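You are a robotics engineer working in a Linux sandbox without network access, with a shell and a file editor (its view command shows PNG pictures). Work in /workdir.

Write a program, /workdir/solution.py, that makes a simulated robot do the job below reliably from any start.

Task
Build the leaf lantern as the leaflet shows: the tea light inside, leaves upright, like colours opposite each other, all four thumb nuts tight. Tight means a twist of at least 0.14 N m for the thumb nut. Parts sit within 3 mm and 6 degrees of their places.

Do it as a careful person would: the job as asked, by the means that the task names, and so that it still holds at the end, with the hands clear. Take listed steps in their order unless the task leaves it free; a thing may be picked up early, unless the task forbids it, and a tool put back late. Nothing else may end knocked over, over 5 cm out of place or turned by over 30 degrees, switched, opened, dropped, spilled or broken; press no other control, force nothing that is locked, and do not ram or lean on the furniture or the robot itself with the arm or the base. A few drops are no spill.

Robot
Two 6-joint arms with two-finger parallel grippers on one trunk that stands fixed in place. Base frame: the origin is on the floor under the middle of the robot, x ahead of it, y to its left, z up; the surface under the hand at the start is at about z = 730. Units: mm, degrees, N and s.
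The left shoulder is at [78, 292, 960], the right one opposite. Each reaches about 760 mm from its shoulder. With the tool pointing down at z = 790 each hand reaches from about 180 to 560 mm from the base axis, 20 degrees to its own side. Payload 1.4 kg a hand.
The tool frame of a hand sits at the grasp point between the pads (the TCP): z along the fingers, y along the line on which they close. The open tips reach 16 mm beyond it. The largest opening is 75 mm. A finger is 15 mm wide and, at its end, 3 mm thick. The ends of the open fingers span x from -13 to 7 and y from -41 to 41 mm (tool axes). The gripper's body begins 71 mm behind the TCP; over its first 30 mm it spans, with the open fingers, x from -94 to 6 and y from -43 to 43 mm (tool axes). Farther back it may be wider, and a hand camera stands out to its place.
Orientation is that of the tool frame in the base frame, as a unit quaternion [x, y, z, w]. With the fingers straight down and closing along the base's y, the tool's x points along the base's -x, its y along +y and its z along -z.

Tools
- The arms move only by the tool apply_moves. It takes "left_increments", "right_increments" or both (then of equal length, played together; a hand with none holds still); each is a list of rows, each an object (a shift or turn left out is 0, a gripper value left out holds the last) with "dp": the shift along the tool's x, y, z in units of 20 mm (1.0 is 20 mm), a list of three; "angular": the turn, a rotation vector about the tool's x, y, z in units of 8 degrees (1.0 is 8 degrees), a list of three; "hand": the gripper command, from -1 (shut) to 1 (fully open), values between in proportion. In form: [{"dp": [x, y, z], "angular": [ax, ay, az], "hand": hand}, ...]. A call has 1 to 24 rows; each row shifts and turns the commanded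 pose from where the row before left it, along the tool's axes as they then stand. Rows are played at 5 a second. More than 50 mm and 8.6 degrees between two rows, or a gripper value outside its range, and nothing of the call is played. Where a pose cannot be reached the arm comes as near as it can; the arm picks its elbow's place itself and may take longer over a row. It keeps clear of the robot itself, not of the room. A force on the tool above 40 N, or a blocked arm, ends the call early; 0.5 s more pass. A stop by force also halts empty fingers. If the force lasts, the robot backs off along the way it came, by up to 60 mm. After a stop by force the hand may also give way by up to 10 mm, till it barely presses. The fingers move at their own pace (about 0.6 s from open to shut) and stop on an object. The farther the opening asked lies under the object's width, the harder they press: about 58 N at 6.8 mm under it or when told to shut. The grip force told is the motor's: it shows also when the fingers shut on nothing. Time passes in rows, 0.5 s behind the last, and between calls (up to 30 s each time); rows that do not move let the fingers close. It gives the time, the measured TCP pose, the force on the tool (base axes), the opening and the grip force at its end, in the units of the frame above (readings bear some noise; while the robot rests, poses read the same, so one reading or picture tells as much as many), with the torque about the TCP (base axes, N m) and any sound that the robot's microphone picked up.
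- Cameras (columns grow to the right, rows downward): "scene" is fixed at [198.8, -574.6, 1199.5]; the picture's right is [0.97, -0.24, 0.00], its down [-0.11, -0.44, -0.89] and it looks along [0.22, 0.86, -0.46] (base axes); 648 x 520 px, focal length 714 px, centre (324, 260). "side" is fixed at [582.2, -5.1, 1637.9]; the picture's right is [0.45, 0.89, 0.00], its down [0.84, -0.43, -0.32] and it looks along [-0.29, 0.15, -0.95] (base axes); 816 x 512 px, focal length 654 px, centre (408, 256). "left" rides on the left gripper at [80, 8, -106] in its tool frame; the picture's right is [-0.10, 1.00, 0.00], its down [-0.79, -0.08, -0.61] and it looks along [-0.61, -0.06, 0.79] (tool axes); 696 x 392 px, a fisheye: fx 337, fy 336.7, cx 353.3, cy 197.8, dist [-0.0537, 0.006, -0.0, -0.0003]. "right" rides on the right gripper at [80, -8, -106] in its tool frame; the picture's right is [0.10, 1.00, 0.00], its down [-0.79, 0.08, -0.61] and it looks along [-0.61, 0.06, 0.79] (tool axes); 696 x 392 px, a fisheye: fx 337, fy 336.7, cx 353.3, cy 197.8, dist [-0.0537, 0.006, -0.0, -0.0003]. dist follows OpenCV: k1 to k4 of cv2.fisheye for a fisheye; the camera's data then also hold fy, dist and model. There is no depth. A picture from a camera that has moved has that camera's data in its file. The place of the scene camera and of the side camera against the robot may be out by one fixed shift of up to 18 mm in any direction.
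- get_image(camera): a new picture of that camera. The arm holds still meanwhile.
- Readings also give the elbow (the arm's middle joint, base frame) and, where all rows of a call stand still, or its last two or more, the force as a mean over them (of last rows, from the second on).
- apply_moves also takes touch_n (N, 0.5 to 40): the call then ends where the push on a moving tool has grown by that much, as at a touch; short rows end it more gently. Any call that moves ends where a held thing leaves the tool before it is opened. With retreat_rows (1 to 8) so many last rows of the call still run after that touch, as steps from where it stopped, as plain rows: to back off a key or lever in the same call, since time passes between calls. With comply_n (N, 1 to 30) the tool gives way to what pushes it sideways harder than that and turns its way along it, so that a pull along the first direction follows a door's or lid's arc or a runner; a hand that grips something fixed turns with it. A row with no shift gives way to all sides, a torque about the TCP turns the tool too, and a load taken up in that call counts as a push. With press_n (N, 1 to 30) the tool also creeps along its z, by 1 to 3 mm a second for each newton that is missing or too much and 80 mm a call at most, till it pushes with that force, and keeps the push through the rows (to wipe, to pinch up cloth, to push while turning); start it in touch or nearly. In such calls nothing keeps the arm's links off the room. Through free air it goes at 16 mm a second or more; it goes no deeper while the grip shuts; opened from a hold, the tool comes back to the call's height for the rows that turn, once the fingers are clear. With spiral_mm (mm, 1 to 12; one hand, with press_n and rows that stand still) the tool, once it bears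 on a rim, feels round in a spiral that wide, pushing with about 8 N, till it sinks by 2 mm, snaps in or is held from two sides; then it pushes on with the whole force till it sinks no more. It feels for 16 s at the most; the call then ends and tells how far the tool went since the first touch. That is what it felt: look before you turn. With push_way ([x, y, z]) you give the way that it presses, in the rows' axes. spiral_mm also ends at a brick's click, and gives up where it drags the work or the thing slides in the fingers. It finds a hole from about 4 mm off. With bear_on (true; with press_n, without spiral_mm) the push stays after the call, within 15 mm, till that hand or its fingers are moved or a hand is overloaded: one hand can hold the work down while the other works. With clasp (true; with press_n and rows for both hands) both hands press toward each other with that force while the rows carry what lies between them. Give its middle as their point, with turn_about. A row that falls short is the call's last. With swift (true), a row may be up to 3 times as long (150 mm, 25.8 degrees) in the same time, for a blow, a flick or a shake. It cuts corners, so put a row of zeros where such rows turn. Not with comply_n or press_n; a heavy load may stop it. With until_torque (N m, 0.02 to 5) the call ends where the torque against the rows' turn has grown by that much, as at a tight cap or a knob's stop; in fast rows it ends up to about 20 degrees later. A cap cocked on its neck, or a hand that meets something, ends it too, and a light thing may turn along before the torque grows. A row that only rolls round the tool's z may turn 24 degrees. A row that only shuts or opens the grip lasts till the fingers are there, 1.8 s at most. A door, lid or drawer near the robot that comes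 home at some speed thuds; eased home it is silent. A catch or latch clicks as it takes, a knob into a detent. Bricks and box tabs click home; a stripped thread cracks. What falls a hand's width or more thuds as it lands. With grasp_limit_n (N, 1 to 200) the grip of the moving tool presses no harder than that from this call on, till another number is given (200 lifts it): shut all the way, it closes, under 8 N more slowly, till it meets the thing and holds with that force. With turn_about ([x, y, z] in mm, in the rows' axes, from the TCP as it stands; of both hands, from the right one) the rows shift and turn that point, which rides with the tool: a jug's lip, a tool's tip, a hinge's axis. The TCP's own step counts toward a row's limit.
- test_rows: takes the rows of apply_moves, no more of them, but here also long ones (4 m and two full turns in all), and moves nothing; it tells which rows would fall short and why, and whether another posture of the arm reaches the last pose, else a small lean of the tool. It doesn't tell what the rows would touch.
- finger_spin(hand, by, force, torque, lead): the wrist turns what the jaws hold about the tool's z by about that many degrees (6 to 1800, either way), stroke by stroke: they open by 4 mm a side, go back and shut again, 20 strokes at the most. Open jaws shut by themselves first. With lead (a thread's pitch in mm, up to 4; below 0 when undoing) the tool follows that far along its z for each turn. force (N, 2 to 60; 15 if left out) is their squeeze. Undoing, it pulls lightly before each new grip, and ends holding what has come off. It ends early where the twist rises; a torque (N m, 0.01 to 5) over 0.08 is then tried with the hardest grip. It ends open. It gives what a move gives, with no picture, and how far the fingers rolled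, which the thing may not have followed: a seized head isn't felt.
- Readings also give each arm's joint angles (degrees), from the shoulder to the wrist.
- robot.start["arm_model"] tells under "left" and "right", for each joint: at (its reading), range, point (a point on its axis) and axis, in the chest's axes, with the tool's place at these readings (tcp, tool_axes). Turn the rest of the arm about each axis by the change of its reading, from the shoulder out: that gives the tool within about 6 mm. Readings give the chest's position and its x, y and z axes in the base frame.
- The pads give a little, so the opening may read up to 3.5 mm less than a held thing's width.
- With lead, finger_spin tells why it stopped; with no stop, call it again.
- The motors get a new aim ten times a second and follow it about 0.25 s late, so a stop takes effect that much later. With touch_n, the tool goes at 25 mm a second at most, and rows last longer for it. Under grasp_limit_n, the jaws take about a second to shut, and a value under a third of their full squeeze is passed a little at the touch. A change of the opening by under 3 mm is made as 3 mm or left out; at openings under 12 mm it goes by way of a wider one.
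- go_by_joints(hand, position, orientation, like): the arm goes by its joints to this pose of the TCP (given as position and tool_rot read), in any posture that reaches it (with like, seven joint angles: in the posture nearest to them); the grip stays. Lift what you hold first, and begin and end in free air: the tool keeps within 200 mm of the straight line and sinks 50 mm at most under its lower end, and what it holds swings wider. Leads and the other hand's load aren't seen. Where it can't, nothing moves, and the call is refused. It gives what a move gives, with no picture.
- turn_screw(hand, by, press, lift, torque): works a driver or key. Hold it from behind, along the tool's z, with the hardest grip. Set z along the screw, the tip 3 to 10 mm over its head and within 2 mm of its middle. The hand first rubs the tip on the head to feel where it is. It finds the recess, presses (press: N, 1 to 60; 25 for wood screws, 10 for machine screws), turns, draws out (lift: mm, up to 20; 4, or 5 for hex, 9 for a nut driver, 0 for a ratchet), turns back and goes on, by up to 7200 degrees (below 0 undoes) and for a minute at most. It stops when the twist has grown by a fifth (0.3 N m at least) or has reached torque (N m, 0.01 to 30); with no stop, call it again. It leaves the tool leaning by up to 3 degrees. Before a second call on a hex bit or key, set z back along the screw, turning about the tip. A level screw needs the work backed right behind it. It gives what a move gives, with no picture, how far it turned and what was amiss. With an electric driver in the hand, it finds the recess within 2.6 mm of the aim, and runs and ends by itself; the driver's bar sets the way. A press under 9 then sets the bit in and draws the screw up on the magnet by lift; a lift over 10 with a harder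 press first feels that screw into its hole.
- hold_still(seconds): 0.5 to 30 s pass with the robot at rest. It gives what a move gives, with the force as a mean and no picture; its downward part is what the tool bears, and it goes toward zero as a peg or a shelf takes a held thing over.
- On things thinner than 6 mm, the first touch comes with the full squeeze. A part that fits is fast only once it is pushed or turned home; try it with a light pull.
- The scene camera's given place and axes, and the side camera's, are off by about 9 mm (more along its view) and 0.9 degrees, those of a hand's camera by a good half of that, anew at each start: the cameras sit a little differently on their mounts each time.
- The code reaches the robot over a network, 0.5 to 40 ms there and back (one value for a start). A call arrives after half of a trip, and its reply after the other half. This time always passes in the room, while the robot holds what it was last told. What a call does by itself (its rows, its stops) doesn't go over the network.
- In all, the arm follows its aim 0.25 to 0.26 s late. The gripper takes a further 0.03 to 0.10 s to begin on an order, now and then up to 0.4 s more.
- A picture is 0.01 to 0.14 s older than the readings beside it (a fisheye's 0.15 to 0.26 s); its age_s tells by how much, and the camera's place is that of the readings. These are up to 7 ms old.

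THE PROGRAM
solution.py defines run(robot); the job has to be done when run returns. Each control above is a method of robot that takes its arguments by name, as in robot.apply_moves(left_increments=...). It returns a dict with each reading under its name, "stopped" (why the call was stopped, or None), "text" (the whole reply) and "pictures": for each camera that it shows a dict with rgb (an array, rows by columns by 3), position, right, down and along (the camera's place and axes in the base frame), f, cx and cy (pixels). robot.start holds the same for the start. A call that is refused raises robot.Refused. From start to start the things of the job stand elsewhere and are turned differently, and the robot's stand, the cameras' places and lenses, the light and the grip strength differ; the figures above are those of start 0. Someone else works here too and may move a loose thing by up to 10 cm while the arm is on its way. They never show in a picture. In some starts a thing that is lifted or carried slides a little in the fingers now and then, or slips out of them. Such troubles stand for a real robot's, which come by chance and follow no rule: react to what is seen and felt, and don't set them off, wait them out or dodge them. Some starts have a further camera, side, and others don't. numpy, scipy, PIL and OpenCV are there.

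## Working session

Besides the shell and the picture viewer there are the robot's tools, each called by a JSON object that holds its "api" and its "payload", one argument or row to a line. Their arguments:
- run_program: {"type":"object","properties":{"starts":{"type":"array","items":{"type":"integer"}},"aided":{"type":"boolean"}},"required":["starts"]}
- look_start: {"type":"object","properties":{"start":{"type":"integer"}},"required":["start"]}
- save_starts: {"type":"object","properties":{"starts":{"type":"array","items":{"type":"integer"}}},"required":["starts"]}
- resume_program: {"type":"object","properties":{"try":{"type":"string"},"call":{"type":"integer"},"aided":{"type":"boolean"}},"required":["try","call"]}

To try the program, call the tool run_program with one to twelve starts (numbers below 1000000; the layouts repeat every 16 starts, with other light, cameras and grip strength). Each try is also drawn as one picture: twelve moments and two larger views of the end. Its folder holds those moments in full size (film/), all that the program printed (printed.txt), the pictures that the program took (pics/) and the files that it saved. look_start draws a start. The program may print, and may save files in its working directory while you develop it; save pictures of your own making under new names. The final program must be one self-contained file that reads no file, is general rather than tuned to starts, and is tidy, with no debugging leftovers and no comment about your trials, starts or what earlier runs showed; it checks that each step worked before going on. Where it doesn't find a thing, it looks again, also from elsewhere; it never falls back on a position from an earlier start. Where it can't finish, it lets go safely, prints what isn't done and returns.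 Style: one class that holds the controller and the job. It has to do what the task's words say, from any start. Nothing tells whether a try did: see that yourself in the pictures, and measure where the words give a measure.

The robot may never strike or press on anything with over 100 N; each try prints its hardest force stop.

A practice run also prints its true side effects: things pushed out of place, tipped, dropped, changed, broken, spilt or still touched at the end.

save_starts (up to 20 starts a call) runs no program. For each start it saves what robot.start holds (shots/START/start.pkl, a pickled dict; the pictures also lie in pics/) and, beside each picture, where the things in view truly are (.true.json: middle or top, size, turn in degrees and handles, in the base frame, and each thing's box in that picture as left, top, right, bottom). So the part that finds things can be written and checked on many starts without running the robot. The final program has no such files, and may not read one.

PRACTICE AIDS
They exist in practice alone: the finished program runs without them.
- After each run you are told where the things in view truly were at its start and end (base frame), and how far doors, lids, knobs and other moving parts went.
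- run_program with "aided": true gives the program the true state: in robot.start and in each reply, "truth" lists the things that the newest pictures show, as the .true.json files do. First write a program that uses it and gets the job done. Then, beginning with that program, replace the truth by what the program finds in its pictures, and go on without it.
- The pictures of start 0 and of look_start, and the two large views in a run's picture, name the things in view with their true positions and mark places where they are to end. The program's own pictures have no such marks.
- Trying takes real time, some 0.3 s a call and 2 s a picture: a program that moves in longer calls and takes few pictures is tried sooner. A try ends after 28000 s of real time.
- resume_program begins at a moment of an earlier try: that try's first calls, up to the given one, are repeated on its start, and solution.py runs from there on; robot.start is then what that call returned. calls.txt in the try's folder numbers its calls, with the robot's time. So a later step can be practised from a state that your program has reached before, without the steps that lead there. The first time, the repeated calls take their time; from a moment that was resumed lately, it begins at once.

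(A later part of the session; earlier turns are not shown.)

```bash
cd /workdir; cat src/d_vision* src/e_find* src/f_survey*
```

```text
    # ------------------------------------------------------------------------ seeing

    def add(self, name, form, local, parent=None, slack=None):
        self.parts[name] = SimpleNamespace(kind=KINDS.get(name.rstrip("0123")), form=form, local=local, parent=parent, rest=None, slack=slack,
                                           spread=np.zeros((6, 6)), support=0.0, marks=0.0)

    def chain(self, name):
        while name:
            yield name
            name = self.parts[name].parent

    def family(self, name):
        """The part and all that moves with it."""
        return [other for other in self.parts if name in self.chain(other)]

    def where(self, name):
        frame = np.eye(4)
        for link in self.chain(name):
            frame = self.parts[link].local @ frame
        return frame

    def attach(self, name, parent):
        """From now on the part moves with that parent."""
        part = self.parts[name]
        part.local, part.parent = inverse(self.where(parent)) @ self.where(name), parent

    def eye(self, view):
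        return self.where(view.hand) @ self.arms[view.hand].mount if view.hand else view.eye

    def freeze(self, view):
        """Keeps a view good for later, when its hand has moved on."""
        clear = view.inside.astype(np.uint8)
        for hand in HANDS:
            for body in self.parts[hand].form.solids:
                points = place(inverse(self.eye(view)) @ self.where(hand), body.points)
                points = (points[:, None, None] + np.linspace(0, 1, 5)[:, None] * (points[:, None] - points[:, None, None])).reshape(-1, 3)
                points = points[points[:, 2] > 0.3 * length(points)]
                if len(points) > 2:
                    cv2.fillConvexPoly(clear, cv2.convexHull(project(view.lens, points).astype(np.int32)), 0)
        view.eye, view.inside, view.hand = self.eye(view), cv2.erode(clear, np.ones((7, 7))) > 0, None
        return view

    @staticmethod
    def develop(hand, picture):
        rgb = picture["rgb"].astype(np.float32)
        rows, columns = np.indices(rgb.shape[:2])
        inside = np.hypot(columns - picture["cx"], rows - picture["cy"]) < 0.99 * picture["f"]
        inside[:3], inside[-3:], inside[:, :3], inside[:, -3:] = False, False, False, False
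        return SimpleNamespace(hand=hand, lens=picture, rgb=rgb, inside=inside)

    def in_sight(self, view, points):
        """Pixels of the points, and which of them the picture shows."""
        eye = self.eye(view)
        pixels = project(view.lens, place(inverse(eye), points))
        height, width = view.inside.shape
        cells = np.clip(pixels.round().astype(int), 0, [width - 1, height - 1])
        shown = view.inside[cells[:, 1], cells[:, 0]]
        for name, part in self.parts.items():
            if name in HANDS and not view.hand:
                continue
            frame = inverse(self.where(name))
            rest = np.nonzero(shown)[0]
            local, origin = place(frame, points[rest]), place(frame, eye[:3, 3])
            blocked = hidden(part.form, origin, local, -0.4)
            if name in HANDS:
                near = length(local) < 40
                blocked |= ~near & hidden(part.form, origin, local, 1.5)
            shown[rest[blocked]] = False
        return pixels, shown

    def match(self, view, names, reach):
        """Pairs the samples on the outlines of these parts with edges found within reach pixels."""
        eye = self.eye(view)
        rows, owners = [], []
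        for name in names:
            frame, form = self.where(name), self.parts[name].form
            points, tangents, outward, dark = outline(form, place(inverse(frame), eye[:3, 3]))
            rows.append(np.hstack([points, place(frame, points), tangents @ frame[:3, :3].T, outward @ frame[:3, :3].T, dark[:, None]]))
            owners += [name] * len(points)
        rows, owners = np.vstack(rows), np.array(owners)
        pixels, shown = self.in_sight(view, rows[:, 3:6])
        local, points, tangents, outward, dark = np.split(rows[shown], [3, 6, 9, 12], 1)
        pixels, owners, dark = pixels[shown], owners[shown], dark[:, 0] > 0
        if not len(pixels):
            return None
        along, outside = (project(view.lens, place(inverse(eye), points + 0.2 * way)) - pixels for way in (tangents, outward))
        density = np.minimum(length(along) / 0.2, 1.0)
        along = unit(along)
        across = along[:, ::-1] * [1, -1]
        across[(across * outside).sum(1) < 0] *= -1
        crease = length(outward) == 0

        # A crease close beside another edge would be mistaken for it.
        a, b = cKDTree(pixels).query_pairs(max(3.5, min(reach, 6)), output_type="ndarray").T
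        beside = (np.abs((along[a] * along[b]).sum(1)) > 0.9) & (np.abs(((pixels[a] - pixels[b]) * across[a]).sum(1)) > 0.6)
        crowded = np.zeros(len(pixels), bool)
        crowded[a[beside]] = crowded[b[beside]] = True

        steps = np.arange(-reach - 1.25, reach + 1.3, 0.5)
        profile = 0
        for slide in (-0.8, 0, 0.8):
            spots = (pixels[:, None] + steps[:, None] * across[:, None] + slide * along[:, None]).astype(np.float32)
            profile = profile + cv2.remap(view.rgb, spots, None, cv2.INTER_CUBIC, borderMode=cv2.BORDER_REPLICATE) / 3
        light = (np.maximum(profile, 0) / 255) ** 2.2
        change = profile[:, 3:] - profile[:, :-3]
        slope, contrast = length(light[:, 3:] - light[:, :-3]), length(change)[:, 1:-1]
        offsets = (steps[3:] + steps[:-3])[1:-1] / 2
        peak = (slope[:, 1:-1] >= slope[:, :-2]) & (slope[:, 1:-1] > slope[:, 2:])
        brighter = np.maximum(change[..., 0], change[..., 0] - change[..., 2])[:, 1:-1] > 0
        peak &= np.where((dark & ~crease)[:, None], brighter | (contrast < 15), True)
        peak &= np.where((dark & crease)[:, None], contrast < 60, True)
        score = peak * np.sqrt(contrast) * np.exp(-0.5 * (offsets / reach) ** 2)
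        index, best = np.arange(len(pixels)), score.argmax(1)
        low, top, high = (slope[index, best + k] for k in range(3))
        offset = offsets[best] + 0.25 * (low - high) / np.minimum(low - 2 * top + high, -1e-9)
        strength = np.where(score.max(1) > 0, contrast[index, best], 0)
        usable = ~(crease & crowded)
        weight = usable * (strength > 5) * density * np.minimum(strength / 20, 1) ** 2
        return SimpleNamespace(view=view, owners=owners, local=local, across=across, weight=weight, telling=usable * density * ~crease,
                               pixels=pixels + np.clip(offset, -reach - 1, reach + 1)[:, None] * across)

    def misfit(self, marks, free):
        """Distances from the outlines to their edges, in pixels, and how they change with the free poses."""
        eye = self.eye(marks.view)
        points = np.zeros_like(marks.local)
        links = {}
        for name in set(marks.owners):
            own = marks.owners == name
            points[own] = place(self.where(name), marks.local[own])
            for link in self.chain(name):
                links[link] = links.get(link, 0) + own
        links[marks.view.hand] = links.get(marks.view.hand, 0) - np.ones(len(points))
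        pixels = project(marks.view.lens, place(inverse(eye), points + np.vstack([np.zeros(3), 0.01 * np.eye(3)])[:, None]))
        errors = ((pixels - marks.pixels) * marks.across).sum(-1)
        gradient = (errors[1:] - errors[0]).T / 0.01
        jacobian = np.zeros((len(points), len(free), 6))
        for slot, name in enumerate(free):
            if name in links:
                frame = self.where(name)
                pull = gradient @ frame[:3, :3] * links[name][:, None]
                jacobian[:, slot] = np.hstack([pull, np.radians(np.cross(place(inverse(frame), points), pull))])
        return errors[0], jacobian.reshape(len(points), -1)

    def fit(self, views, priors, names, reaches):
        """Moves parts and hands until the outlines of the named parts lie on the edges in the pictures.

        priors gives, for each one that may move, its likeliest pose and the covariance of that."""
        stiffness = block_diag(*[np.linalg.inv(spread) for _, spread in priors.values()])
        for reach in reaches:
            found = [marks for marks in (self.match(view, names, reach) for view in views) if marks]
            tolerance = max(0.5, reach / 4)
            for _ in range(3):
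                normal = stiffness.copy()
                pull = stiffness @ np.concatenate([twist_between(mean, self.parts[name].local) for name, (mean, _) in priors.items()])
                for marks in found:
                    errors, jacobian = self.misfit(marks, priors)
                    weight = marks.weight / (1 + (errors / tolerance) ** 2) ** 1.5 / (1.5 * tolerance) ** 2
                    normal += jacobian.T @ (jacobian * weight[:, None])
                    pull += jacobian.T @ (weight * errors)
                for name, step in zip(priors, np.linalg.solve(normal, -pull).reshape(-1, 6)):
                    self.parts[name].local = nudged(self.parts[name].local, step)
        spread = np.linalg.inv(normal)
        for slot, name in enumerate(priors):
            self.parts[name].spread = spread[6 * slot:6 * slot + 6, 6 * slot:6 * slot + 6]
        agreed = [(marks, (np.abs(self.misfit(marks, priors)[0]) < 1.0) & (marks.weight > 0)) for marks in found]
        for name in names:
            part = self.parts[name]
            part.marks = sum((marks.telling * (marks.owners == name)).sum() for marks in found)
            part.support = sum((marks.telling * good * (marks.owners == name)).sum() for marks, good in agreed) / max(part.marks, 1e-9)
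        return found

    def snap(self, hand):
        return self.develop(hand, self.robot.get_image(camera=hand)["pictures"][hand])

    def study(self, views, names, reaches=(6, 3, 2), slack=None):
        """Fits the hands and the named parts to the views, and teaches the arms' models what that shows."""
        hands = [view.hand for view in views if view.hand]
        priors = {hand: self.expected(hand) for hand in hands}
        for name in names:
            part = self.parts[name]
            give = (slack or {}).get(name, part.slack)
            held = part.parent in HANDS
            priors[name] = (part.local if part.rest is None else part.rest,
                            carried_spread(inverse(part.local) @ pose(PAD) if held else np.eye(4), give))
        found = self.fit(views, priors, ["board", *names], reaches)
        if self.parts["board"].support < 0.65 and self.follow_board(views, priors, names):
            priors.update({hand: self.expected(hand) for hand in hands})
            found = self.fit(views, priors, ["board", *names], reaches)
        if self.parts["board"].support > 0.55:
            for hand in hands:
                self.learn(hand, *priors[hand])
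        return found

    def follow_board(self, views, priors, names):
        """The board lies loose on the table. Where it fits badly, sees whether it has slid, and returns whether so."""
        board, before = self.parts["board"], self.parts["board"].support
        if board.marks < 40:
            return False
        kept = {name: copy(part) for name, part in self.parts.items()}
        self.note(self.reply)
        self.fit(views, {"board": (board.local, np.diag(np.square([8, 8, 0.3, 0.1, 0.1, 1.5])))}, ["board"], (24, 16, 10, 6, 3, 2))
        slide = inverse(upright([*board.local[:2, 3], 0], yaw_of(board.local)))
        slid = board.support > max(0.75, before + 0.2) and np.diag(board.spread)[:2].max() < 1
        for name, part in kept.items():
            vars(self.parts[name]).update(vars(part))
        if slid:
            for arm in self.arms.values():
                arm.stand = slide @ arm.stand
            self.parts["platform"].local = slide @ self.parts["platform"].local
            self.note(self.reply)
            for name in names:
                self.parts[name].local = priors[name][0]
        return slid

    def agreement(self, name):
        """Share of the outlines of a part and its family that lay on edges at the last fit, and how much of them was in sight."""
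        parts = [self.parts[other] for other in self.family(name)]
        marks = sum(part.marks for part in parts)
        return sum(part.support * part.marks for part in parts) / max(marks, 1e-9), marks

    def regain(self, views, name, guesses):
        """Tries other poses for a part that fits badly. Returns whether one was clearly better."""
        part = self.parts[name]
        spread = carried_spread(inverse(part.local) @ pose(PAD) if part.parent in HANDS else np.eye(4), 3 * np.array(part.slack))
        best, before = (self.agreement(name)[0] + 0.1, part.local), part.local
        for guess in guesses:
            part.local = guess
            self.fit(views, {name: (guess, spread)}, self.family(name), (8, 4, 2))
            share, marks = self.agreement(name)
            if share > max(best[0], 0.55) and marks > 20:
                best = (share, part.local)
        part.local = best[1]
        return part.local is not before

    # ------------------------------------------------------------------------ finding things

    def plan_view(self, view, frame, half_x, half_y, cell):
        """The picture laid onto the level plane of the frame, and where that plane can be seen."""
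        xs, ys = np.arange(-half_x, half_x + cell / 2, cell), np.arange(-half_y, half_y + cell / 2, cell)
        grid = np.stack(np.broadcast_arrays(xs[:, None], ys, 0.0), -1)
        pixels = project(view.lens, place(inverse(self.eye(view)) @ frame, grid)).astype(np.float32)
        seen = cv2.remap(view.inside.astype(np.uint8), pixels, None, cv2.INTER_NEAREST) > 0
        return SimpleNamespace(rgb=cv2.remap(view.rgb, pixels, None, cv2.INTER_LINEAR), seen=seen, pixels=pixels, grid=grid, cell=cell, frame=frame)

    @staticmethod
    def materials(plan):
        """Where a plan view shows wood, the green mat, black, white or brass, judged against the wood."""
        red, green, blue = np.moveaxis(2.2 * np.log(plan.rgb + 4), -1, 0)
        tones = np.stack([green, green - red, blue - green], -1)
        warm = plan.seen & (tones[..., 1] < -0.2) & (plan.rgb[..., 0] > 100)
        if warm.sum() < 50:
            warm = np.ones_like(warm)
        level, greener, bluer = np.moveaxis(tones - np.median(tones[warm], 0), -1, 0)
        kinds = {"wood": (level > -0.8) & (np.abs(greener) < 0.25) & (np.abs(bluer) < 0.5),
                 "mat": (level < -0.7) & (greener > 0.22) & (bluer < 0.45),
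                 "black": (level < -1.3) & (greener > 0.15) & (bluer >= 0.45),
                 "white": (level > -0.6) & (greener > 0.2) & (bluer > 0.45),
                 "brass": (bluer < -0.35) & (greener < 0.3)}
        return {kind: (found & plan.seen).astype(np.float32) for kind, found in kinds.items()}

    @staticmethod
    def best_square(plan, layers, yaws):
        """The place and yaw at which square bands (map, from, to) are best filled, and how well."""
        reach = int(1.42 * max(outer for _, _, outer in layers) / plan.cell)
        offsets = np.stack(np.meshgrid(*[np.arange(-reach, reach + 1) * plan.cell] * 2, indexing="ij"), -1)
        best = (-1.0, None)
        for yaw in yaws:
            distance = np.abs(offsets @ turn(Z * yaw)[:2, :2]).max(-1)
            score = 1.0
            for layer, inner, outer in layers:
                band = ((distance >= inner) & (distance < outer)).astype(np.float32)
                filled, seen = (cv2.filter2D(image, -1, band / band.sum(), borderType=cv2.BORDER_CONSTANT)
                                for image in (layer, plan.seen.astype(np.float32)))
                score = score * np.maximum(filled, 0) / (seen + 0.15) * 1.15
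            cell = np.unravel_index(score.argmax(), score.shape)
            if score[cell] > best[0]:
                best = (score[cell], plan.frame @ upright(plan.grid[cell], yaw))
        return best

    def spot_board(self, view):
        """Score and pose of the board, as far as the pose of the view's hand is right."""
        plan = self.plan_view(self.freeze(copy(view)), self.arms[view.hand].stand @ upright([450, 0, BOARD_TOP]), 300, 400, 4)
        kinds = self.materials(plan)
        score, middle = self.best_square(plan, [(kinds["mat"] + kinds["black"], 0, 70), (kinds["mat"], 70, 93), (kinds["wood"], 100, 120)],
                                         range(-20, 21, 4))
        return score, middle @ pose(-MAT * [1, 1, 0])

    def edge_map(self, views, frame, half_x, half_y):
        """Edges that the views agree on in the level plane of the frame, as complex numbers of twice their direction."""
        total, weights = 0j, 0.3
        for view in views:
            plan = self.plan_view(view, frame, half_x, half_y, CELL)
            detail = np.minimum(np.minimum(*(length(np.gradient(plan.pixels, axis=axis)) for axis in (0, 1))), 1.5)
            along_x, along_y = np.gradient(cv2.GaussianBlur(np.log(plan.rgb + 15), (0, 0), 0.8), axis=(0, 1))
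            slope = along_x + 1j * along_y
            weight = plan.seen * detail ** 2
            total = total + weight * (slope ** 2).sum(-1) / ((np.abs(slope) ** 2).sum(-1) + 0.05 ** 2)
            weights = weights + weight
        return total / weights, plan.grid

    def candidates(self, views, stance, centre, half_x, half_y):
        """Scores and poses, best first, at which a part might rest in this stance within that area."""
        edges, grid = self.edge_map(views, pose([*centre[:2], stance.height]), half_x + stance.radius, half_y + stance.radius)
        size = int(stance.radius / CELL) + 2
        scores = []
        for yaw in stance.yaws:
            points, tangents = (stance.edges[:, k:k + 3] @ turn(Z * yaw).T for k in (0, 3))
            stencil = np.zeros((2 * size + 1,) * 2, complex)
            np.add.at(stencil, tuple((points[:, :2] / CELL + size).round().astype(int).T), -(tangents @ [1, 1j, 0]) ** 2 / len(points))
            scores.append(sum(cv2.filter2D(np.float32(share(edges)), -1, share(stencil), borderType=cv2.BORDER_CONSTANT) for share in (np.real, np.imag)))
        score, yaw = np.max(scores, 0), np.array(stance.yaws)[np.argmax(scores, 0)]
        peaks = np.argwhere((score == cv2.dilate(score, np.ones((9, 9)))) & (score > 0.2))
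        found = [(score[i, j], upright(grid[i, j] + [*centre[:2], 0], yaw[i, j]) @ stance.frame) for i, j in peaks]
        return sorted(found, key=lambda entry: -entry[0])

    def locate(self, name, views):
        """Looks for a missing part all over the table in these views. Returns whether it is found."""
        part, taken, ground = self.missing[name], self.skyline(2), self.skyline(0, self.parts)
        middle = part.kind.skin.mean(0)
        guesses = [guess for stance in part.kind.stances for guess in self.candidates(views, stance, [0, 0], *(BOARD + 25))]
        guesses = sorted((guess for guess in guesses if taken(place(guess[1], middle)) < 5), key=lambda guess: -guess[0])
        self.parts[name], best = part, (0.25, None, None)
        for score, frame in guesses[:4]:
            points = place(frame, part.kind.skin)
            heights = ground(points[points[:, 2] < points[:, 2].min() + 1])
            flat = np.ptp(heights) == 0
            part.local = shifted(frame, heights.mean() * Z)
            doubt = carried_spread(pose(middle, frame[:3, :3].T), [3, 3, 0.02, 0.01, 0.01, 3] if flat else [3, 3, 2, 10, 10, 3])
            self.fit(views, {name: (part.local, doubt)}, [name], (6, 4, 3, 2, 2))
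            if part.support > 0.5 and score * part.support > best[0]:
                best = (score * part.support, part.local, FLAT if flat else TIPPED)
        if best[1] is None:
            del self.parts[name]
            return False
        part.local, part.slack = best[1:]
        del self.missing[name]
        return True

    def lose(self, name, reason):
        """Notes that a part's place is no longer known."""
        self.attach(name, None)
        part = self.parts[name]
        if name != "base":
            self.missing[name], part.rest = self.parts.pop(name), None
        raise self.Trouble(f"the {part.kind.title} {reason}")

    def viewpoints(self, point):
        """Hands and poses to look from: first round about the point, then all over the table."""
        skylines, near = [self.skyline(margin, floor=40) for margin in (10, 15)], []
        for bearing in (180, 100, 260, 140, 220):
            way = turn(Z * bearing) @ X
            options = [(self.strain(hand, goal, 0, 75, skylines), hand, goal) for hand in HANDS for distance, tilt in ((70, 0), (120, 12), (190, 28))
                       for goal in [pointing([*point[:2], 165] + distance * way, bearing + 180, tilt)]]
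            cost, hand, goal = min(options, key=lambda option: option[0])
            if cost < np.inf:
                near.append((hand, goal))
        return near[:3] + [(hand, self.true_pose(hand, mirrored(hand, *vantage))) for hand in HANDS for vantage in VANTAGES]

    def view_from(self, hand, goal):
        self.travel(hand, goal, 75)
        view = self.snap(hand)
        self.study([view], ["base"], (10, 6, 3, 2))
        return self.freeze(view)

    def search(self, name):
        """Looks for a missing part from one place after another."""
        views = []
        for hand, goal in self.viewpoints(self.missing[name].local[:3, 3]):
            views.append(self.view_from(hand, goal))
            if len(views) % 3 == 0 and self.locate(name, views):
                return
        raise self.Trouble(f"the {self.missing[name].kind.title} is nowhere to be seen")

    def redness(self, name, views):
        """How much redder than green the leaf on a pane looks."""
        points, total, weights = place(self.where(name), [[x, 0, z] for x in range(-18, 19, 3) for z in range(36, 76, 3)]), 0.0, 1e-9
        for view in views:
            normal = self.where(name)[:3, 1]
            facing = unit(self.eye(view)[:3, 3] - points[0]) @ normal
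            pixels, shown = self.in_sight(view, points + 2 * np.sign(facing) * normal)
            red, green, _ = view.rgb[tuple(pixels[shown].round().astype(int).T[::-1])].T
            total, weights = total + facing ** 2 * ((red - green) / (red + green + 20)).sum(), weights + facing ** 2 * shown.sum()
        return total / weights

    # ------------------------------------------------------------------------ getting to know the place

    def calibrate_camera(self, hand, views):
        """Finds how the camera sits on the hand from the fingers, the only thing that stays dark in all views."""
        view = self.develop(hand, dict(views[0].lens, rgb=np.max([view.rgb for view in views], 0)))
        self.arms[hand].mount = inverse(self.reading(hand)) @ camera_pose(views[-1].lens)
        parts, self.parts = self.parts, {}
        self.add(hand, shape([]), np.eye(4))
        self.add("fingers", shape([("edge", parts[hand].form.edges)], dark=True), np.eye(4), hand)
        self.fit([view], {"fingers": (np.eye(4), np.diag(np.square([3.5] * 3 + [0.35] * 3)))}, ["fingers"], (25, 16, 8, 4, 2))
        fingers, self.parts = self.parts["fingers"], parts
        if fingers.support > 0.8:
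            self.arms[hand].mount = inverse(fingers.local) @ self.arms[hand].mount
        return fingers.support > 0.8

    def lay_out(self, board):
        """Makes this pose of the board the origin of the job's frame."""
        for arm in self.arms.values():
            arm.stand = inverse(board) @ arm.stand
        self.note(self.reply)
        self.add("board", board_shape(), np.eye(4))
        self.add("room", room_shape(), np.eye(4))
        self.add("platform", platform_shape(), inverse(board))
        self.add("base", base_shape(), pose(MAT), slack=FLAT)
        for k in range(4):
            self.add(f"post{k}", post_shape(), pose([-50, 150 + 55 * k, 0]), slack=[0.5, 0.5, 0.05, 0.2, 0.2, 1.5])
            self.add(f"pane{k}", pane_shape(), nudged(RACK_SLOTS[k].frame, [0, 0, 0, -2, 0, 0]), slack=[1.5, 0.7, 0.05, 1.5, 0.05, 0.7])
            for name in (f"post{k}", f"pane{k}"):
                self.parts[name].rest = self.parts[name].local
        for name in ("roof", "dome", "light", *NUTS):
            self.add(name, KINDS[name.rstrip("0123")].form, np.eye(4))
            self.missing[name] = self.parts.pop(name)

    def lock_on(self, view):
        """Fits a view whose pose is still rough. Returns whether the board fits."""
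        hand, landmarks = view.hand, ["board", "base", *(f"post{k}" for k in range(4))]
        prior = self.expected(hand)
        best = (0.0, prior[0])
        for start in (prior[0], inverse(self.spot_board(view)[1]) @ prior[0]):
            for reaches in ((24, 16, 10, 6), ()):
                self.parts[hand].local = start
                if reaches:
                    self.fit([view], {hand: prior}, ["board"], reaches)
                self.fit([view], {hand: prior}, landmarks, (12, 8, 5, 3, 2))
                agreement = sum(self.parts[name].support * self.parts[name].marks for name in landmarks)
                if agreement > best[0] and self.parts["board"].support > 0.7:
                    best = (agreement, self.parts[hand].local)
        self.parts[hand].local = best[1]
        if best[0] > 60:
            self.fit([view], {hand: prior}, landmarks, (2,))
            self.learn(hand, *prior)
        return best[0] > 60

    def get_bearings(self, hand, shots):
        """Finds where the arm stands against the board from pairs of a reply and a view. Returns the views that fit."""
        self.note(shots[-1][0])
        if not self.calibrate_camera(hand, [view for _, view in shots]):
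            return []
        views = []
        if "board" not in self.parts:
            spotted = []
            for reply, view in shots:
                self.note(reply)
                spotted.append(self.spot_board(view))
            self.lay_out(max(spotted, key=lambda entry: entry[0])[1])
        for last in (False, True):
            self.arms[hand].spread = np.diag(ARM_DOUBT ** 2) / (9 if last else 1)
            for reply, view in shots:
                self.note(reply)
                if self.lock_on(view) and last:
                    views.append(self.freeze(copy(view)))
                    self.parts["platform"].local = self.arms[hand].stand
        return views

    def survey(self):
        """Calibrates both hands, and finds the board and all that lies on it."""
        shots = {hand: [] for hand in HANDS}
        for hand in HANDS:
            self.run_rows(hand, [mirrored(hand, *REST)], 75)
        for vantages in (VANTAGES[:7], VANTAGES[7:]):
            views = {}
            for hand in HANDS:
                for vantage in vantages:
                    self.run_rows(hand, [mirrored(hand, *vantage)])
                    shots[hand].append((self.reply, self.snap(hand)))
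                views[hand] = self.get_bearings(hand, shots[hand])
                self.run_rows(hand, [mirrored(hand, *REST)])
            if min(map(len, views.values())) >= 4:
                views = views["left"] + views["right"]
                if all([self.locate(name, views) for name in list(self.missing)]) or len(shots["left"]) == len(VANTAGES):
                    self.study(views, ["base", *POSTS, *PANES])
                    self.red = set(sorted(PANES, key=lambda name: self.redness(name, views))[2:])
                    return
        raise self.Trouble("the cameras on the hands do not find the work board")
```

```bash
cd /workdir; cat src/g_plan* src/h_handle*
```

```text
    # ------------------------------------------------------------------------ choosing how to take a part

    def strain(self, hand, goal, rise, opening, skylines):
        """How awkward it is to come down to this pose from rise mm above; infinite where that can't be done."""
        goals = [shifted(goal, height * Z) for height in (rise, 0)]
        joints = [joints_of(hand, self.reading_for(hand, step, 1)) for step in goals]
        margin = min(margin for _, margin in joints)
        if margin < 4:
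            return np.inf
        failures = sum(length(twist_between(goal, barred) / [1, 1, 5, 0.3, 0.3, 0.3]) < 30 for other, barred in self.barred if other == hand)
        cramped = [self.headroom(gripper_skin(opening), goals, skyline) < 0.5 for skyline in skylines]
        if cramped[0] or failures > 1:
            return np.inf
        platform = inverse(self.where("platform"))
        blind = hidden(self.parts["platform"].form, (platform @ goals[0] @ self.arms[hand].mount)[:3, 3], place(platform, [goal[:3, 3]]), 0)
        across = max(0, 40 - SIDE[hand] * (platform @ goal)[1, 3]) / 25
        return max(0, 30 - margin) / 4 + abs(joints[1][0][5]) / 40 + across + 3 * sum(cramped) + 8 * blind[0] + 8 * failures

    def skylines(self, *without, extra=()):
        return [self.skyline(margin, without, extra=extra) for margin in (1, 3, 6)]

    def seat_pose(self, seat):
        return self.where(seat.parent) @ seat.frame

    def best_turn(self, hand, name, grip, seat, skylines, opening):
        """Strain and pose of the part for the easiest of the like ways in which it can sit in the seat, held with this grip."""
        options = []
        for spin in self.parts[name].kind.turns:
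            frame, strain = self.seat_pose(seat) @ spin, 0.0
            for yaw in range(0, seat.sweep + 1, 30):
                if strain < np.inf:
                    strain = max(strain, self.strain(hand, frame @ upright([0, 0, 0], -yaw) @ grip, seat.hover, opening, skylines))
            options.append((strain, spin))
        return min(options, key=lambda option: option[0])

    def plan(self, name, target, limit=np.inf):
        """The hand and the grip that best take the part from where it is to the target seat; its cost is the limit if none does better."""
        part, kind, skylines = self.parts[name], self.parts[name].kind, self.skylines(name)
        source, best = seat(np.eye(4), hover=kind.rise, parent=name), SimpleNamespace(cost=limit, hand=None)
        held = part.parent in HANDS
        for cost, grip in [(0, inverse(part.local))] if held else sorted(kind.grips, key=lambda entry: entry[0]):
            for hand in [part.parent] if held else HANDS:
                if cost < best.cost:
                    first, spin = (0, np.eye(4)) if held else self.best_turn(hand, name, grip, source, skylines, kind.opening)
                    if cost + first < best.cost:
                        second, last_spin = self.best_turn(hand, name, squared(grip), target, skylines, kind.release)
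                        if cost + first + second < best.cost:
                            best = SimpleNamespace(cost=cost + first + second, name=name, hand=hand, grip=spin @ grip,
                                                   goal=self.seat_pose(target) @ last_spin @ squared(grip))
        return best

    def ease(self, name, frame, skylines):
        """The least cost of taking the part from this pose."""
        kind, best = self.parts[name].kind, np.inf
        for cost, grip in sorted(kind.grips, key=lambda entry: entry[0]):
            for hand in HANDS:
                if cost < best:
                    best = min(best, cost + self.best_turn(hand, name, grip, seat(frame, hover=kind.rise, parent=None), skylines, kind.opening)[0])
        return best

    def lookout(self, hand, work):
        """A pose from which the hand can watch the lantern, across the line of sight of the other one at work there."""
        skylines, best = [self.skyline(margin) for margin in (8, 15)], (np.inf, None)
        sight = unit((work[0] @ self.arms[OTHER[hand]].mount)[:2, 2])
        for distance in (190, 220, 260):
            for bearing in SIDE[hand] * np.arange(60, 166, 15):
                way = turn(Z * bearing) @ X
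                goal = pointing(self.where("base")[:3, 3] + distance * way + (130 + 0.35 * distance) * Z, bearing + 180, 30)
                cost = distance / 15 + 12 * (way[:2] @ sight) ** 2 - 3 * (length(goal[:3, 3] - self.where(hand)[:3, 3]) < 12)
                cost += self.strain(hand, goal, 0, 75, skylines)
                if cost < best[0] and self.gap(hand, [goal], work) > 36:
                    best = (cost, goal)
        return best[1]

    def plan_stroke(self, name):
        """The hand, the grip and the yaws, in order, for long and easy strokes on a nut."""
        axis, skylines, best = self.rod_axis(name, NUT_DOWN + 1.5), self.skylines(name), (np.inf, None)
        for hand in HANDS:
            for tilt in (0, 10, 20, 30):
                grip = grip_above(NUT_GRIP, tilt)
                strains = [self.strain(hand, axis @ upright([0, 0, 0], yaw) @ grip, 20, 32, skylines) for yaw in range(0, 360, 10)]
                worst = np.array(strains)
                for count in range(1, 18):
                    worst = np.maximum(worst, np.roll(strains, count))
                    cost = worst.min() + tilt / 10 + 160 / count
                    if cost < best[0]:
                        best = (cost, (hand, grip, 10.0 * worst.argmin(), 10.0 * (worst.argmin() - count)))
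        if best[1] is None:
            raise self.Trouble("no hand can turn the thumb nut there")
        return best[1]

    # ------------------------------------------------------------------------ choosing where to work

    def lane(self, site):
        """The strip of board over which the base slides between its mat and the site."""
        return np.vstack([place(frame, np.c_[rectangle(66, 66), np.full(4, 15)]) for frame in (pose(MAT), self.where("base"), site)])

    def surroundings(self, name, site):
        """Skylines as they will be when the part's turn comes."""
        lantern = place(pose(MAT) if name == "dome" else site, np.c_[rectangle(66, 66), np.full(4, 135)])
        return self.skylines(name, "base", extra=[lantern])

    def in_lane(self, names, site):
        """Which of these things stand in the way of the base."""
        lane = self.skyline(10, self.parts, extra=[self.lane(site)])
        return [name for name in names if lane(place(self.where(name), skin(self.parts[name].form))).max() > 5]

    def loose(self):
        return [name for name in ("light", *NUTS, "dome") if name in self.parts and not self.parts[name].parent]

    def choose_site(self):
        """Where the lantern can be built with the least trouble: the panes need it within close reach of the hands."""
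        base, home, best = self.parts["base"], self.where("base"), (np.inf, None)
        spots = [place(self.where("platform"), [x, y, BOARD_TOP]) for x in (415, 395, 375) for y in range(-40, 61, 20)]
        for site in [home, *(pose(spot * [1, 1, 0]) for spot in spots)]:
            if site is not home and (self.in_lane(["room", "roof", *POSTS, *PANES], site) or site[0, 3] < 72 - BOARD[0]):
                continue
            cost = (site is not home) * (8 + 4 * len(self.in_lane(self.loose(), site)) + length(site[:3, 3] - home[:3, 3]) / 50)
            base.local = site
            for place_for_pane in PANE_SEATS:
                cost += self.plan(PANES[1], place_for_pane, best[0] - cost).cost if cost < best[0] else 0
            base.local = home
            if cost < best[0]:
                best = (cost, site)
        if best[1] is None:
            raise self.Trouble("there is no place where the hands reach all round the lantern")
        return best[1]

    def free_spots(self, name):
        """Seats on the board for a part that is to be put down, the handiest first."""
        part = self.parts[name]
        if name in PANES:
            others = [self.where(other)[:3, 3] for other in PANES if other in self.parts and other != name]
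            yield from (slot for slot in RACK_SLOTS if all(length(slot.frame[:3, 3] - other) > 20 for other in others))
            return
        radius = length(part.kind.skin[:, :2]).max()
        taken, ground = self.skyline(int(radius) + 22, [name], extra=[self.lane(self.site)]), self.skyline(int(radius), self.parts)
        spots = np.mgrid[radius + 12 - BOARD[0]:BOARD[0] - radius:16, radius + 12 - BOARD[1]:BOARD[1] - radius:16, 0:1].reshape(3, -1).T
        spots = spots[(taken(spots) < 1.5) & (ground(spots) == 0)]
        handy = length(place(inverse(self.where("platform")), spots)[:, :2] - [350, 0])
        spots = spots[np.argsort(length(spots - self.where(name)[:3, 3]) + handy)]
        while len(spots):
            yield seat(upright(spots[0], yaw_of(self.where(name))), hover=part.kind.lift, parent=None)
            spots = spots[length(spots - spots[0]) > 30]

    def plan_aside(self, name, onward=None):
        """A free spot for the part, and the plan for taking it there. From there it is easily taken, to the onward seat if one is given."""
        part, later, best = self.parts[name], self.surroundings(name, self.site), (np.inf, None, None)
        for count, spot in enumerate(self.free_spots(name)):
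            if count > (5 if best[0] < np.inf else 40):
                break
            cost = self.ease(name, spot.frame, later)
            if onward and cost < best[0]:
                self.parts[name] = SimpleNamespace(**dict(vars(part), local=spot.frame, parent=None))
                cost, self.parts[name] = self.plan(name, onward).cost, part
            if cost < best[0]:
                plan = self.plan(name, spot, best[0] - cost)
                if plan.hand:
                    best = (cost + plan.cost, plan, spot)
        if best[1] is None:
            raise self.Trouble(f"no hand can take the {part.kind.title} from where it is")
        return best[1:]

    # ------------------------------------------------------------------------ taking and putting

    def stand_by(self, hand, work):
        """Sets the hand to watch the lantern, if there is a place for it clear of the other one's work."""
        goal, self.arms[hand].watching = self.lookout(hand, work), False
        if goal is not None:
            if length(twist_between(goal, self.where(hand))) > 12:
                self.travel(hand, goal, 75)
            self.arms[hand].watching = True

    def watch(self, hand, name, reaches=(6, 3, 2), give=1.0):
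        """A look at the part and at the lantern. Returns whether the part is seen where it is thought to be."""
        part, base = self.parts[name], self.parts["base"]
        near = length((self.where(name) - self.where("base"))[:2, 3]) < 120
        views = [self.snap(other) for other in ([hand, OTHER[hand]] if near and self.arms[OTHER[hand]].watching else [hand])]
        names = list(dict.fromkeys([name, *self.family("base")]))
        self.study(views, names, reaches, {name: give * np.array(part.slack)})
        share, marks = self.agreement("base")
        if share < 0.6 and marks > 60 and not base.parent:
            guesses = [nudged(base.local, [*shift, 0, 0, yaw]) for yaw in (0, -6, 6) for shift in [(0, 0, 0), *(7 * circle(4))]]
            found = self.candidates([self.freeze(copy(view)) for view in views], self.lantern_stance(), base.local[:3, 3], 120, 120)
            guesses += [upright([*frame[:2, 3], base.local[2, 3]], yaw_of(base.local) + wrap(yaw_of(frame) - yaw_of(base.local), 90))
                        for _, frame in found[:4]]
            self.regain(views, "base", guesses)
            self.study(views, names)
        if part.parent in HANDS and self.agreement(name)[0] < 0.6:
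            down = inverse(self.where(hand))[:3, :3] @ -Z
            self.regain(views, name, [pose(PAD + drop * down, turn(angle * Y)) @ pose(-PAD) @ part.local
                                      for drop in (0, 4, 8, 13) for angle in (0, -7, 7, -15, 15)])
            self.study(views, names)
        return self.agreement(name)[0] > 0.45

    def lantern_stance(self):
        return KINDS["lantern" if "roof" in self.family("base") else "base"].stances[0]

    def steer(self, hand, goal, within=0.7):
        """Short moves until the readings put the hand at the goal. Returns whether any was needed."""
        for count in range(4):
            error = twist_between(goal, self.where(hand))
            if length(error[:3] * np.sqrt(1 - 0.9 * goal[2, :3] ** 2)) < within and length(error[3:]) < 1.2 * within:
                break
            self.correct(hand, goal, 0.8 if length(error) < 4 else 1.0)
            if self.reply[hand + "_force"][2] > 8 or length((self.arms[hand].aim - self.reading(hand))[:2, 3]) > 14:
                self.bar(hand, goal, "is held up by something")
        return count > 0

    def close_on(self, hand, name, squeeze=FULL_SQUEEZE):
        kind = self.parts[name].kind
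        self.arms[hand].release = kind.release
        self.set_opening(hand, 0, grasp_limit_n=squeeze)
        if not -min(3, 0.6 * kind.width) < self.width(hand) - kind.width < (4.5 if squeeze == FULL_SQUEEZE else 7):
            self.lose(name, "was not between the fingers")

    def pick(self, hand, name, grip):
        """Grips the part where it is seen, and lifts it."""
        part, arm = self.parts[name], self.arms[hand]
        if arm.load == name:
            return
        self.make_room(hand, [self.where(name) @ grip])
        self.travel(hand, shifted(self.where(name) @ grip, part.kind.rise * Z), part.kind.opening)
        for share, give, reaches in ((1, 3, (12, 6, 3, 2)), (0.45, 1, (6, 3, 2))):
            if share < 1:
                self.correct(hand, shifted(self.where(name) @ grip, share * part.kind.rise * Z))
            if not self.watch(hand, name, reaches, give):
                self.lose(name, "is not where it was")
        self.correct(hand, self.where(name) @ grip, pace=12)
        self.watch(hand, name)
        self.steer(hand, self.where(name) @ grip, 1.0)
        askew, taken = abs(grip[2, 1]) > 0.03, inverse(self.where(name)) @ self.where(hand)
        self.close_on(hand, name, 8 if askew else FULL_SQUEEZE)
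        part.rest = None
        if not askew:
            self.watch(hand, name)
            taken = inverse(self.where(name)) @ self.where(hand)
        part.parent, part.local = hand, inverse(centred(taken, name in POSTS + PANES) if part.kind.lift else taken)
        part.slack, arm.load, arm.held_width = IN_GRIP, name, min(self.width(hand), part.kind.width)
        if part.kind.lift:
            self.run_rows(hand, [shifted(arm.aim, part.kind.lift * Z)], pace=8 if askew else 15, rest=2)
            if askew:
                if self.width(hand) > part.kind.width + 1.5:
                    self.run_rows(hand, [shifted(arm.aim, 12 * Z)], pace=8, rest=2)
                self.run_rows(hand, [], grasp_limit_n=FULL_SQUEEZE)
            self.watch(hand, name, give=2)

    def offset(self, name, seat):
        return twist_between(self.seat_pose(seat), self.where(name))

    def over(self, name, seat, shift):
        """Pose of the hand that has its part so far from the seat."""
        return self.seat_pose(seat) @ pose(shift) @ inverse(self.parts[name].local)

    def line_up(self, hand, name, seat, shift, within=0.7):
        """Brings the held part there by sight."""
        for attempt in range(4):
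            if not self.steer(hand, self.over(name, seat, shift), within) and attempt:
                break
            self.watch(hand, name)

    def insert(self, hand, name, seat):
        """Lowers the held part into its seat. Returns the seat, turned as the part now sits in it."""
        part = self.parts[name]
        strain, spin = self.best_turn(hand, name, inverse(part.local), seat, self.skylines(name), part.kind.release)
        seat = copy(seat)
        seat.frame = seat.frame @ spin
        work = [self.over(name, seat, height * Z) for height in (0, seat.hover)]
        self.make_room(hand, work)
        self.travel(hand, work[1])
        if seat.parent and not self.arms[OTHER[hand]].watching:
            self.stand_by(OTHER[hand], work)
        self.watch(hand, name, (10, 6, 3, 2), 2)
        for trial in [(0, 0, 0), (0, 0, 0), *(0.8 * circle(5))]:
            self.line_up(hand, name, seat, trial + (seat.entry + 3) * Z, 0.7 if seat.entry else 2)
            push = self.offset(name, seat)[2] - max(seat.entry - 6, -2)
            self.run_rows(hand, [shifted(self.arms[hand].aim, -push * Z)], pace=3)
            self.watch(hand, name)
            if self.offset(name, seat)[2] < max(seat.entry - 3, 1.7):
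                break
            self.go(hand, self.over(name, seat, (seat.entry + 5) * Z))
        else:
            self.bar(hand, work[0], f"does not get the {part.kind.title} in")
        for height in (80, 45, 18, 6, -2, -2):
            if height < min(seat.entry - 8, self.offset(name, seat)[2] - 3.5):
                self.correct(hand, self.over(name, seat, height * Z), pace=8 if height > 0 else 3)
                self.watch(hand, name)
                if self.offset(name, seat)[2] > height + 8:
                    break
        if self.offset(name, seat)[2] > 1.8:
            self.bar(hand, work[0], f"does not get the {part.kind.title} right down")
        return seat

    def let_go(self, hand, name, seat):
        """Opens the fingers, draws the hand out, and sees where the part has stayed."""
        part, self.arms[hand].load = self.parts[name], None
        self.attach(name, seat.parent)
        if seat.entry:
            part.slack, part.rest = SEATED, seat.frame
        else:
            part.slack = TIPPED if name == "base" else FLAT
            part.local = upright([*part.local[:2, 3], seat.frame[2, 3]], yaw_of(part.local))
        self.set_opening(hand, part.kind.release)
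        self.back_off(hand)
        self.watch(hand, name, (8, 4, 2))

    def back_off(self, hand):
        """Raises the hand until it is clear of everything, or as far as it reaches."""
        here, bulk, skyline = self.where(hand), self.bulk(hand, self.width(hand)), self.skyline(10, floor=28)
        for height in range(0, 160, 5):
            if self.headroom(bulk, [shifted(here, height * Z)], skyline) > 10 or self.reach(hand, [shifted(here, (height + 5) * Z)]) < 2:
                break
        if height:
            self.go(hand, shifted(here, height * Z), pace=20)

    def set_aside(self, name, onward=None):
        plan, spot = self.plan_aside(name, onward)
        self.pick(plan.hand, name, plan.grip)
        self.let_go(plan.hand, name, self.insert(plan.hand, name, spot))

    def fetch(self, names, seat):
        """Takes whichever of these parts goes best to the seat; by way of a free spot where no grip suits both ends."""
        for name in list(self.missing):
            self.search(name)
        for _ in range(2):
            best, held = SimpleNamespace(cost=np.inf, hand=None), [name for name in names if self.parts[name].parent]
            for name in held or names:
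                best = min(best, self.plan(name, seat, best.cost), key=lambda plan: plan.cost)
            if best.hand:
                work = [shifted(best.goal, share * seat.hover * Z) for share in (0, 0.5, 1)]
                self.stand_by(OTHER[best.hand], work + [shifted(self.where(best.name) @ best.grip, height * Z) for height in (0, 60)])
                self.pick(best.hand, best.name, best.grip)
                return best.hand, best.name
            self.set_aside(min(held or names, key=lambda name: self.ease(name, self.where(name), self.skylines(name))), seat)
        raise self.Trouble(f"no hand can take the {self.parts[names[0]].kind.title} to its place")

    def shift_base(self, site):
        """Slides the bare base by a rod, or carries the closed lantern by its collar just clear of the board, to the site."""
        base, target = self.parts["base"], seat(site, hover=30, parent=None)
        hand = base.parent
        if not hand:
            plan = self.plan("base", target)
            if not plan.hand:
                raise self.Trouble(f"no hand can move the {base.kind.title}")
            hand = plan.hand
            self.make_room(hand, [self.where("base") @ plan.grip, plan.goal])
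            self.pick(hand, "base", plan.grip)
        start = upright([*self.where("base")[:2, 3], 0], yaw_of(self.where("base")))
        count = int(length(twist_between(start, site)) / 40) + 1
        for step in range(count):
            frame = shifted(between(start, site, (step + 1) / count), base.kind.lift * Z)
            self.correct(hand, frame @ inverse(base.local), pace=8, swing=3)
            self.watch(hand, "base")
        if base.kind.lift:
            self.line_up(hand, "base", target, 4 * Z, 0.9)
            self.run_rows(hand, [shifted(self.arms[hand].aim, -9 * Z)], pace=3)
        self.let_go(hand, "base", target)
```

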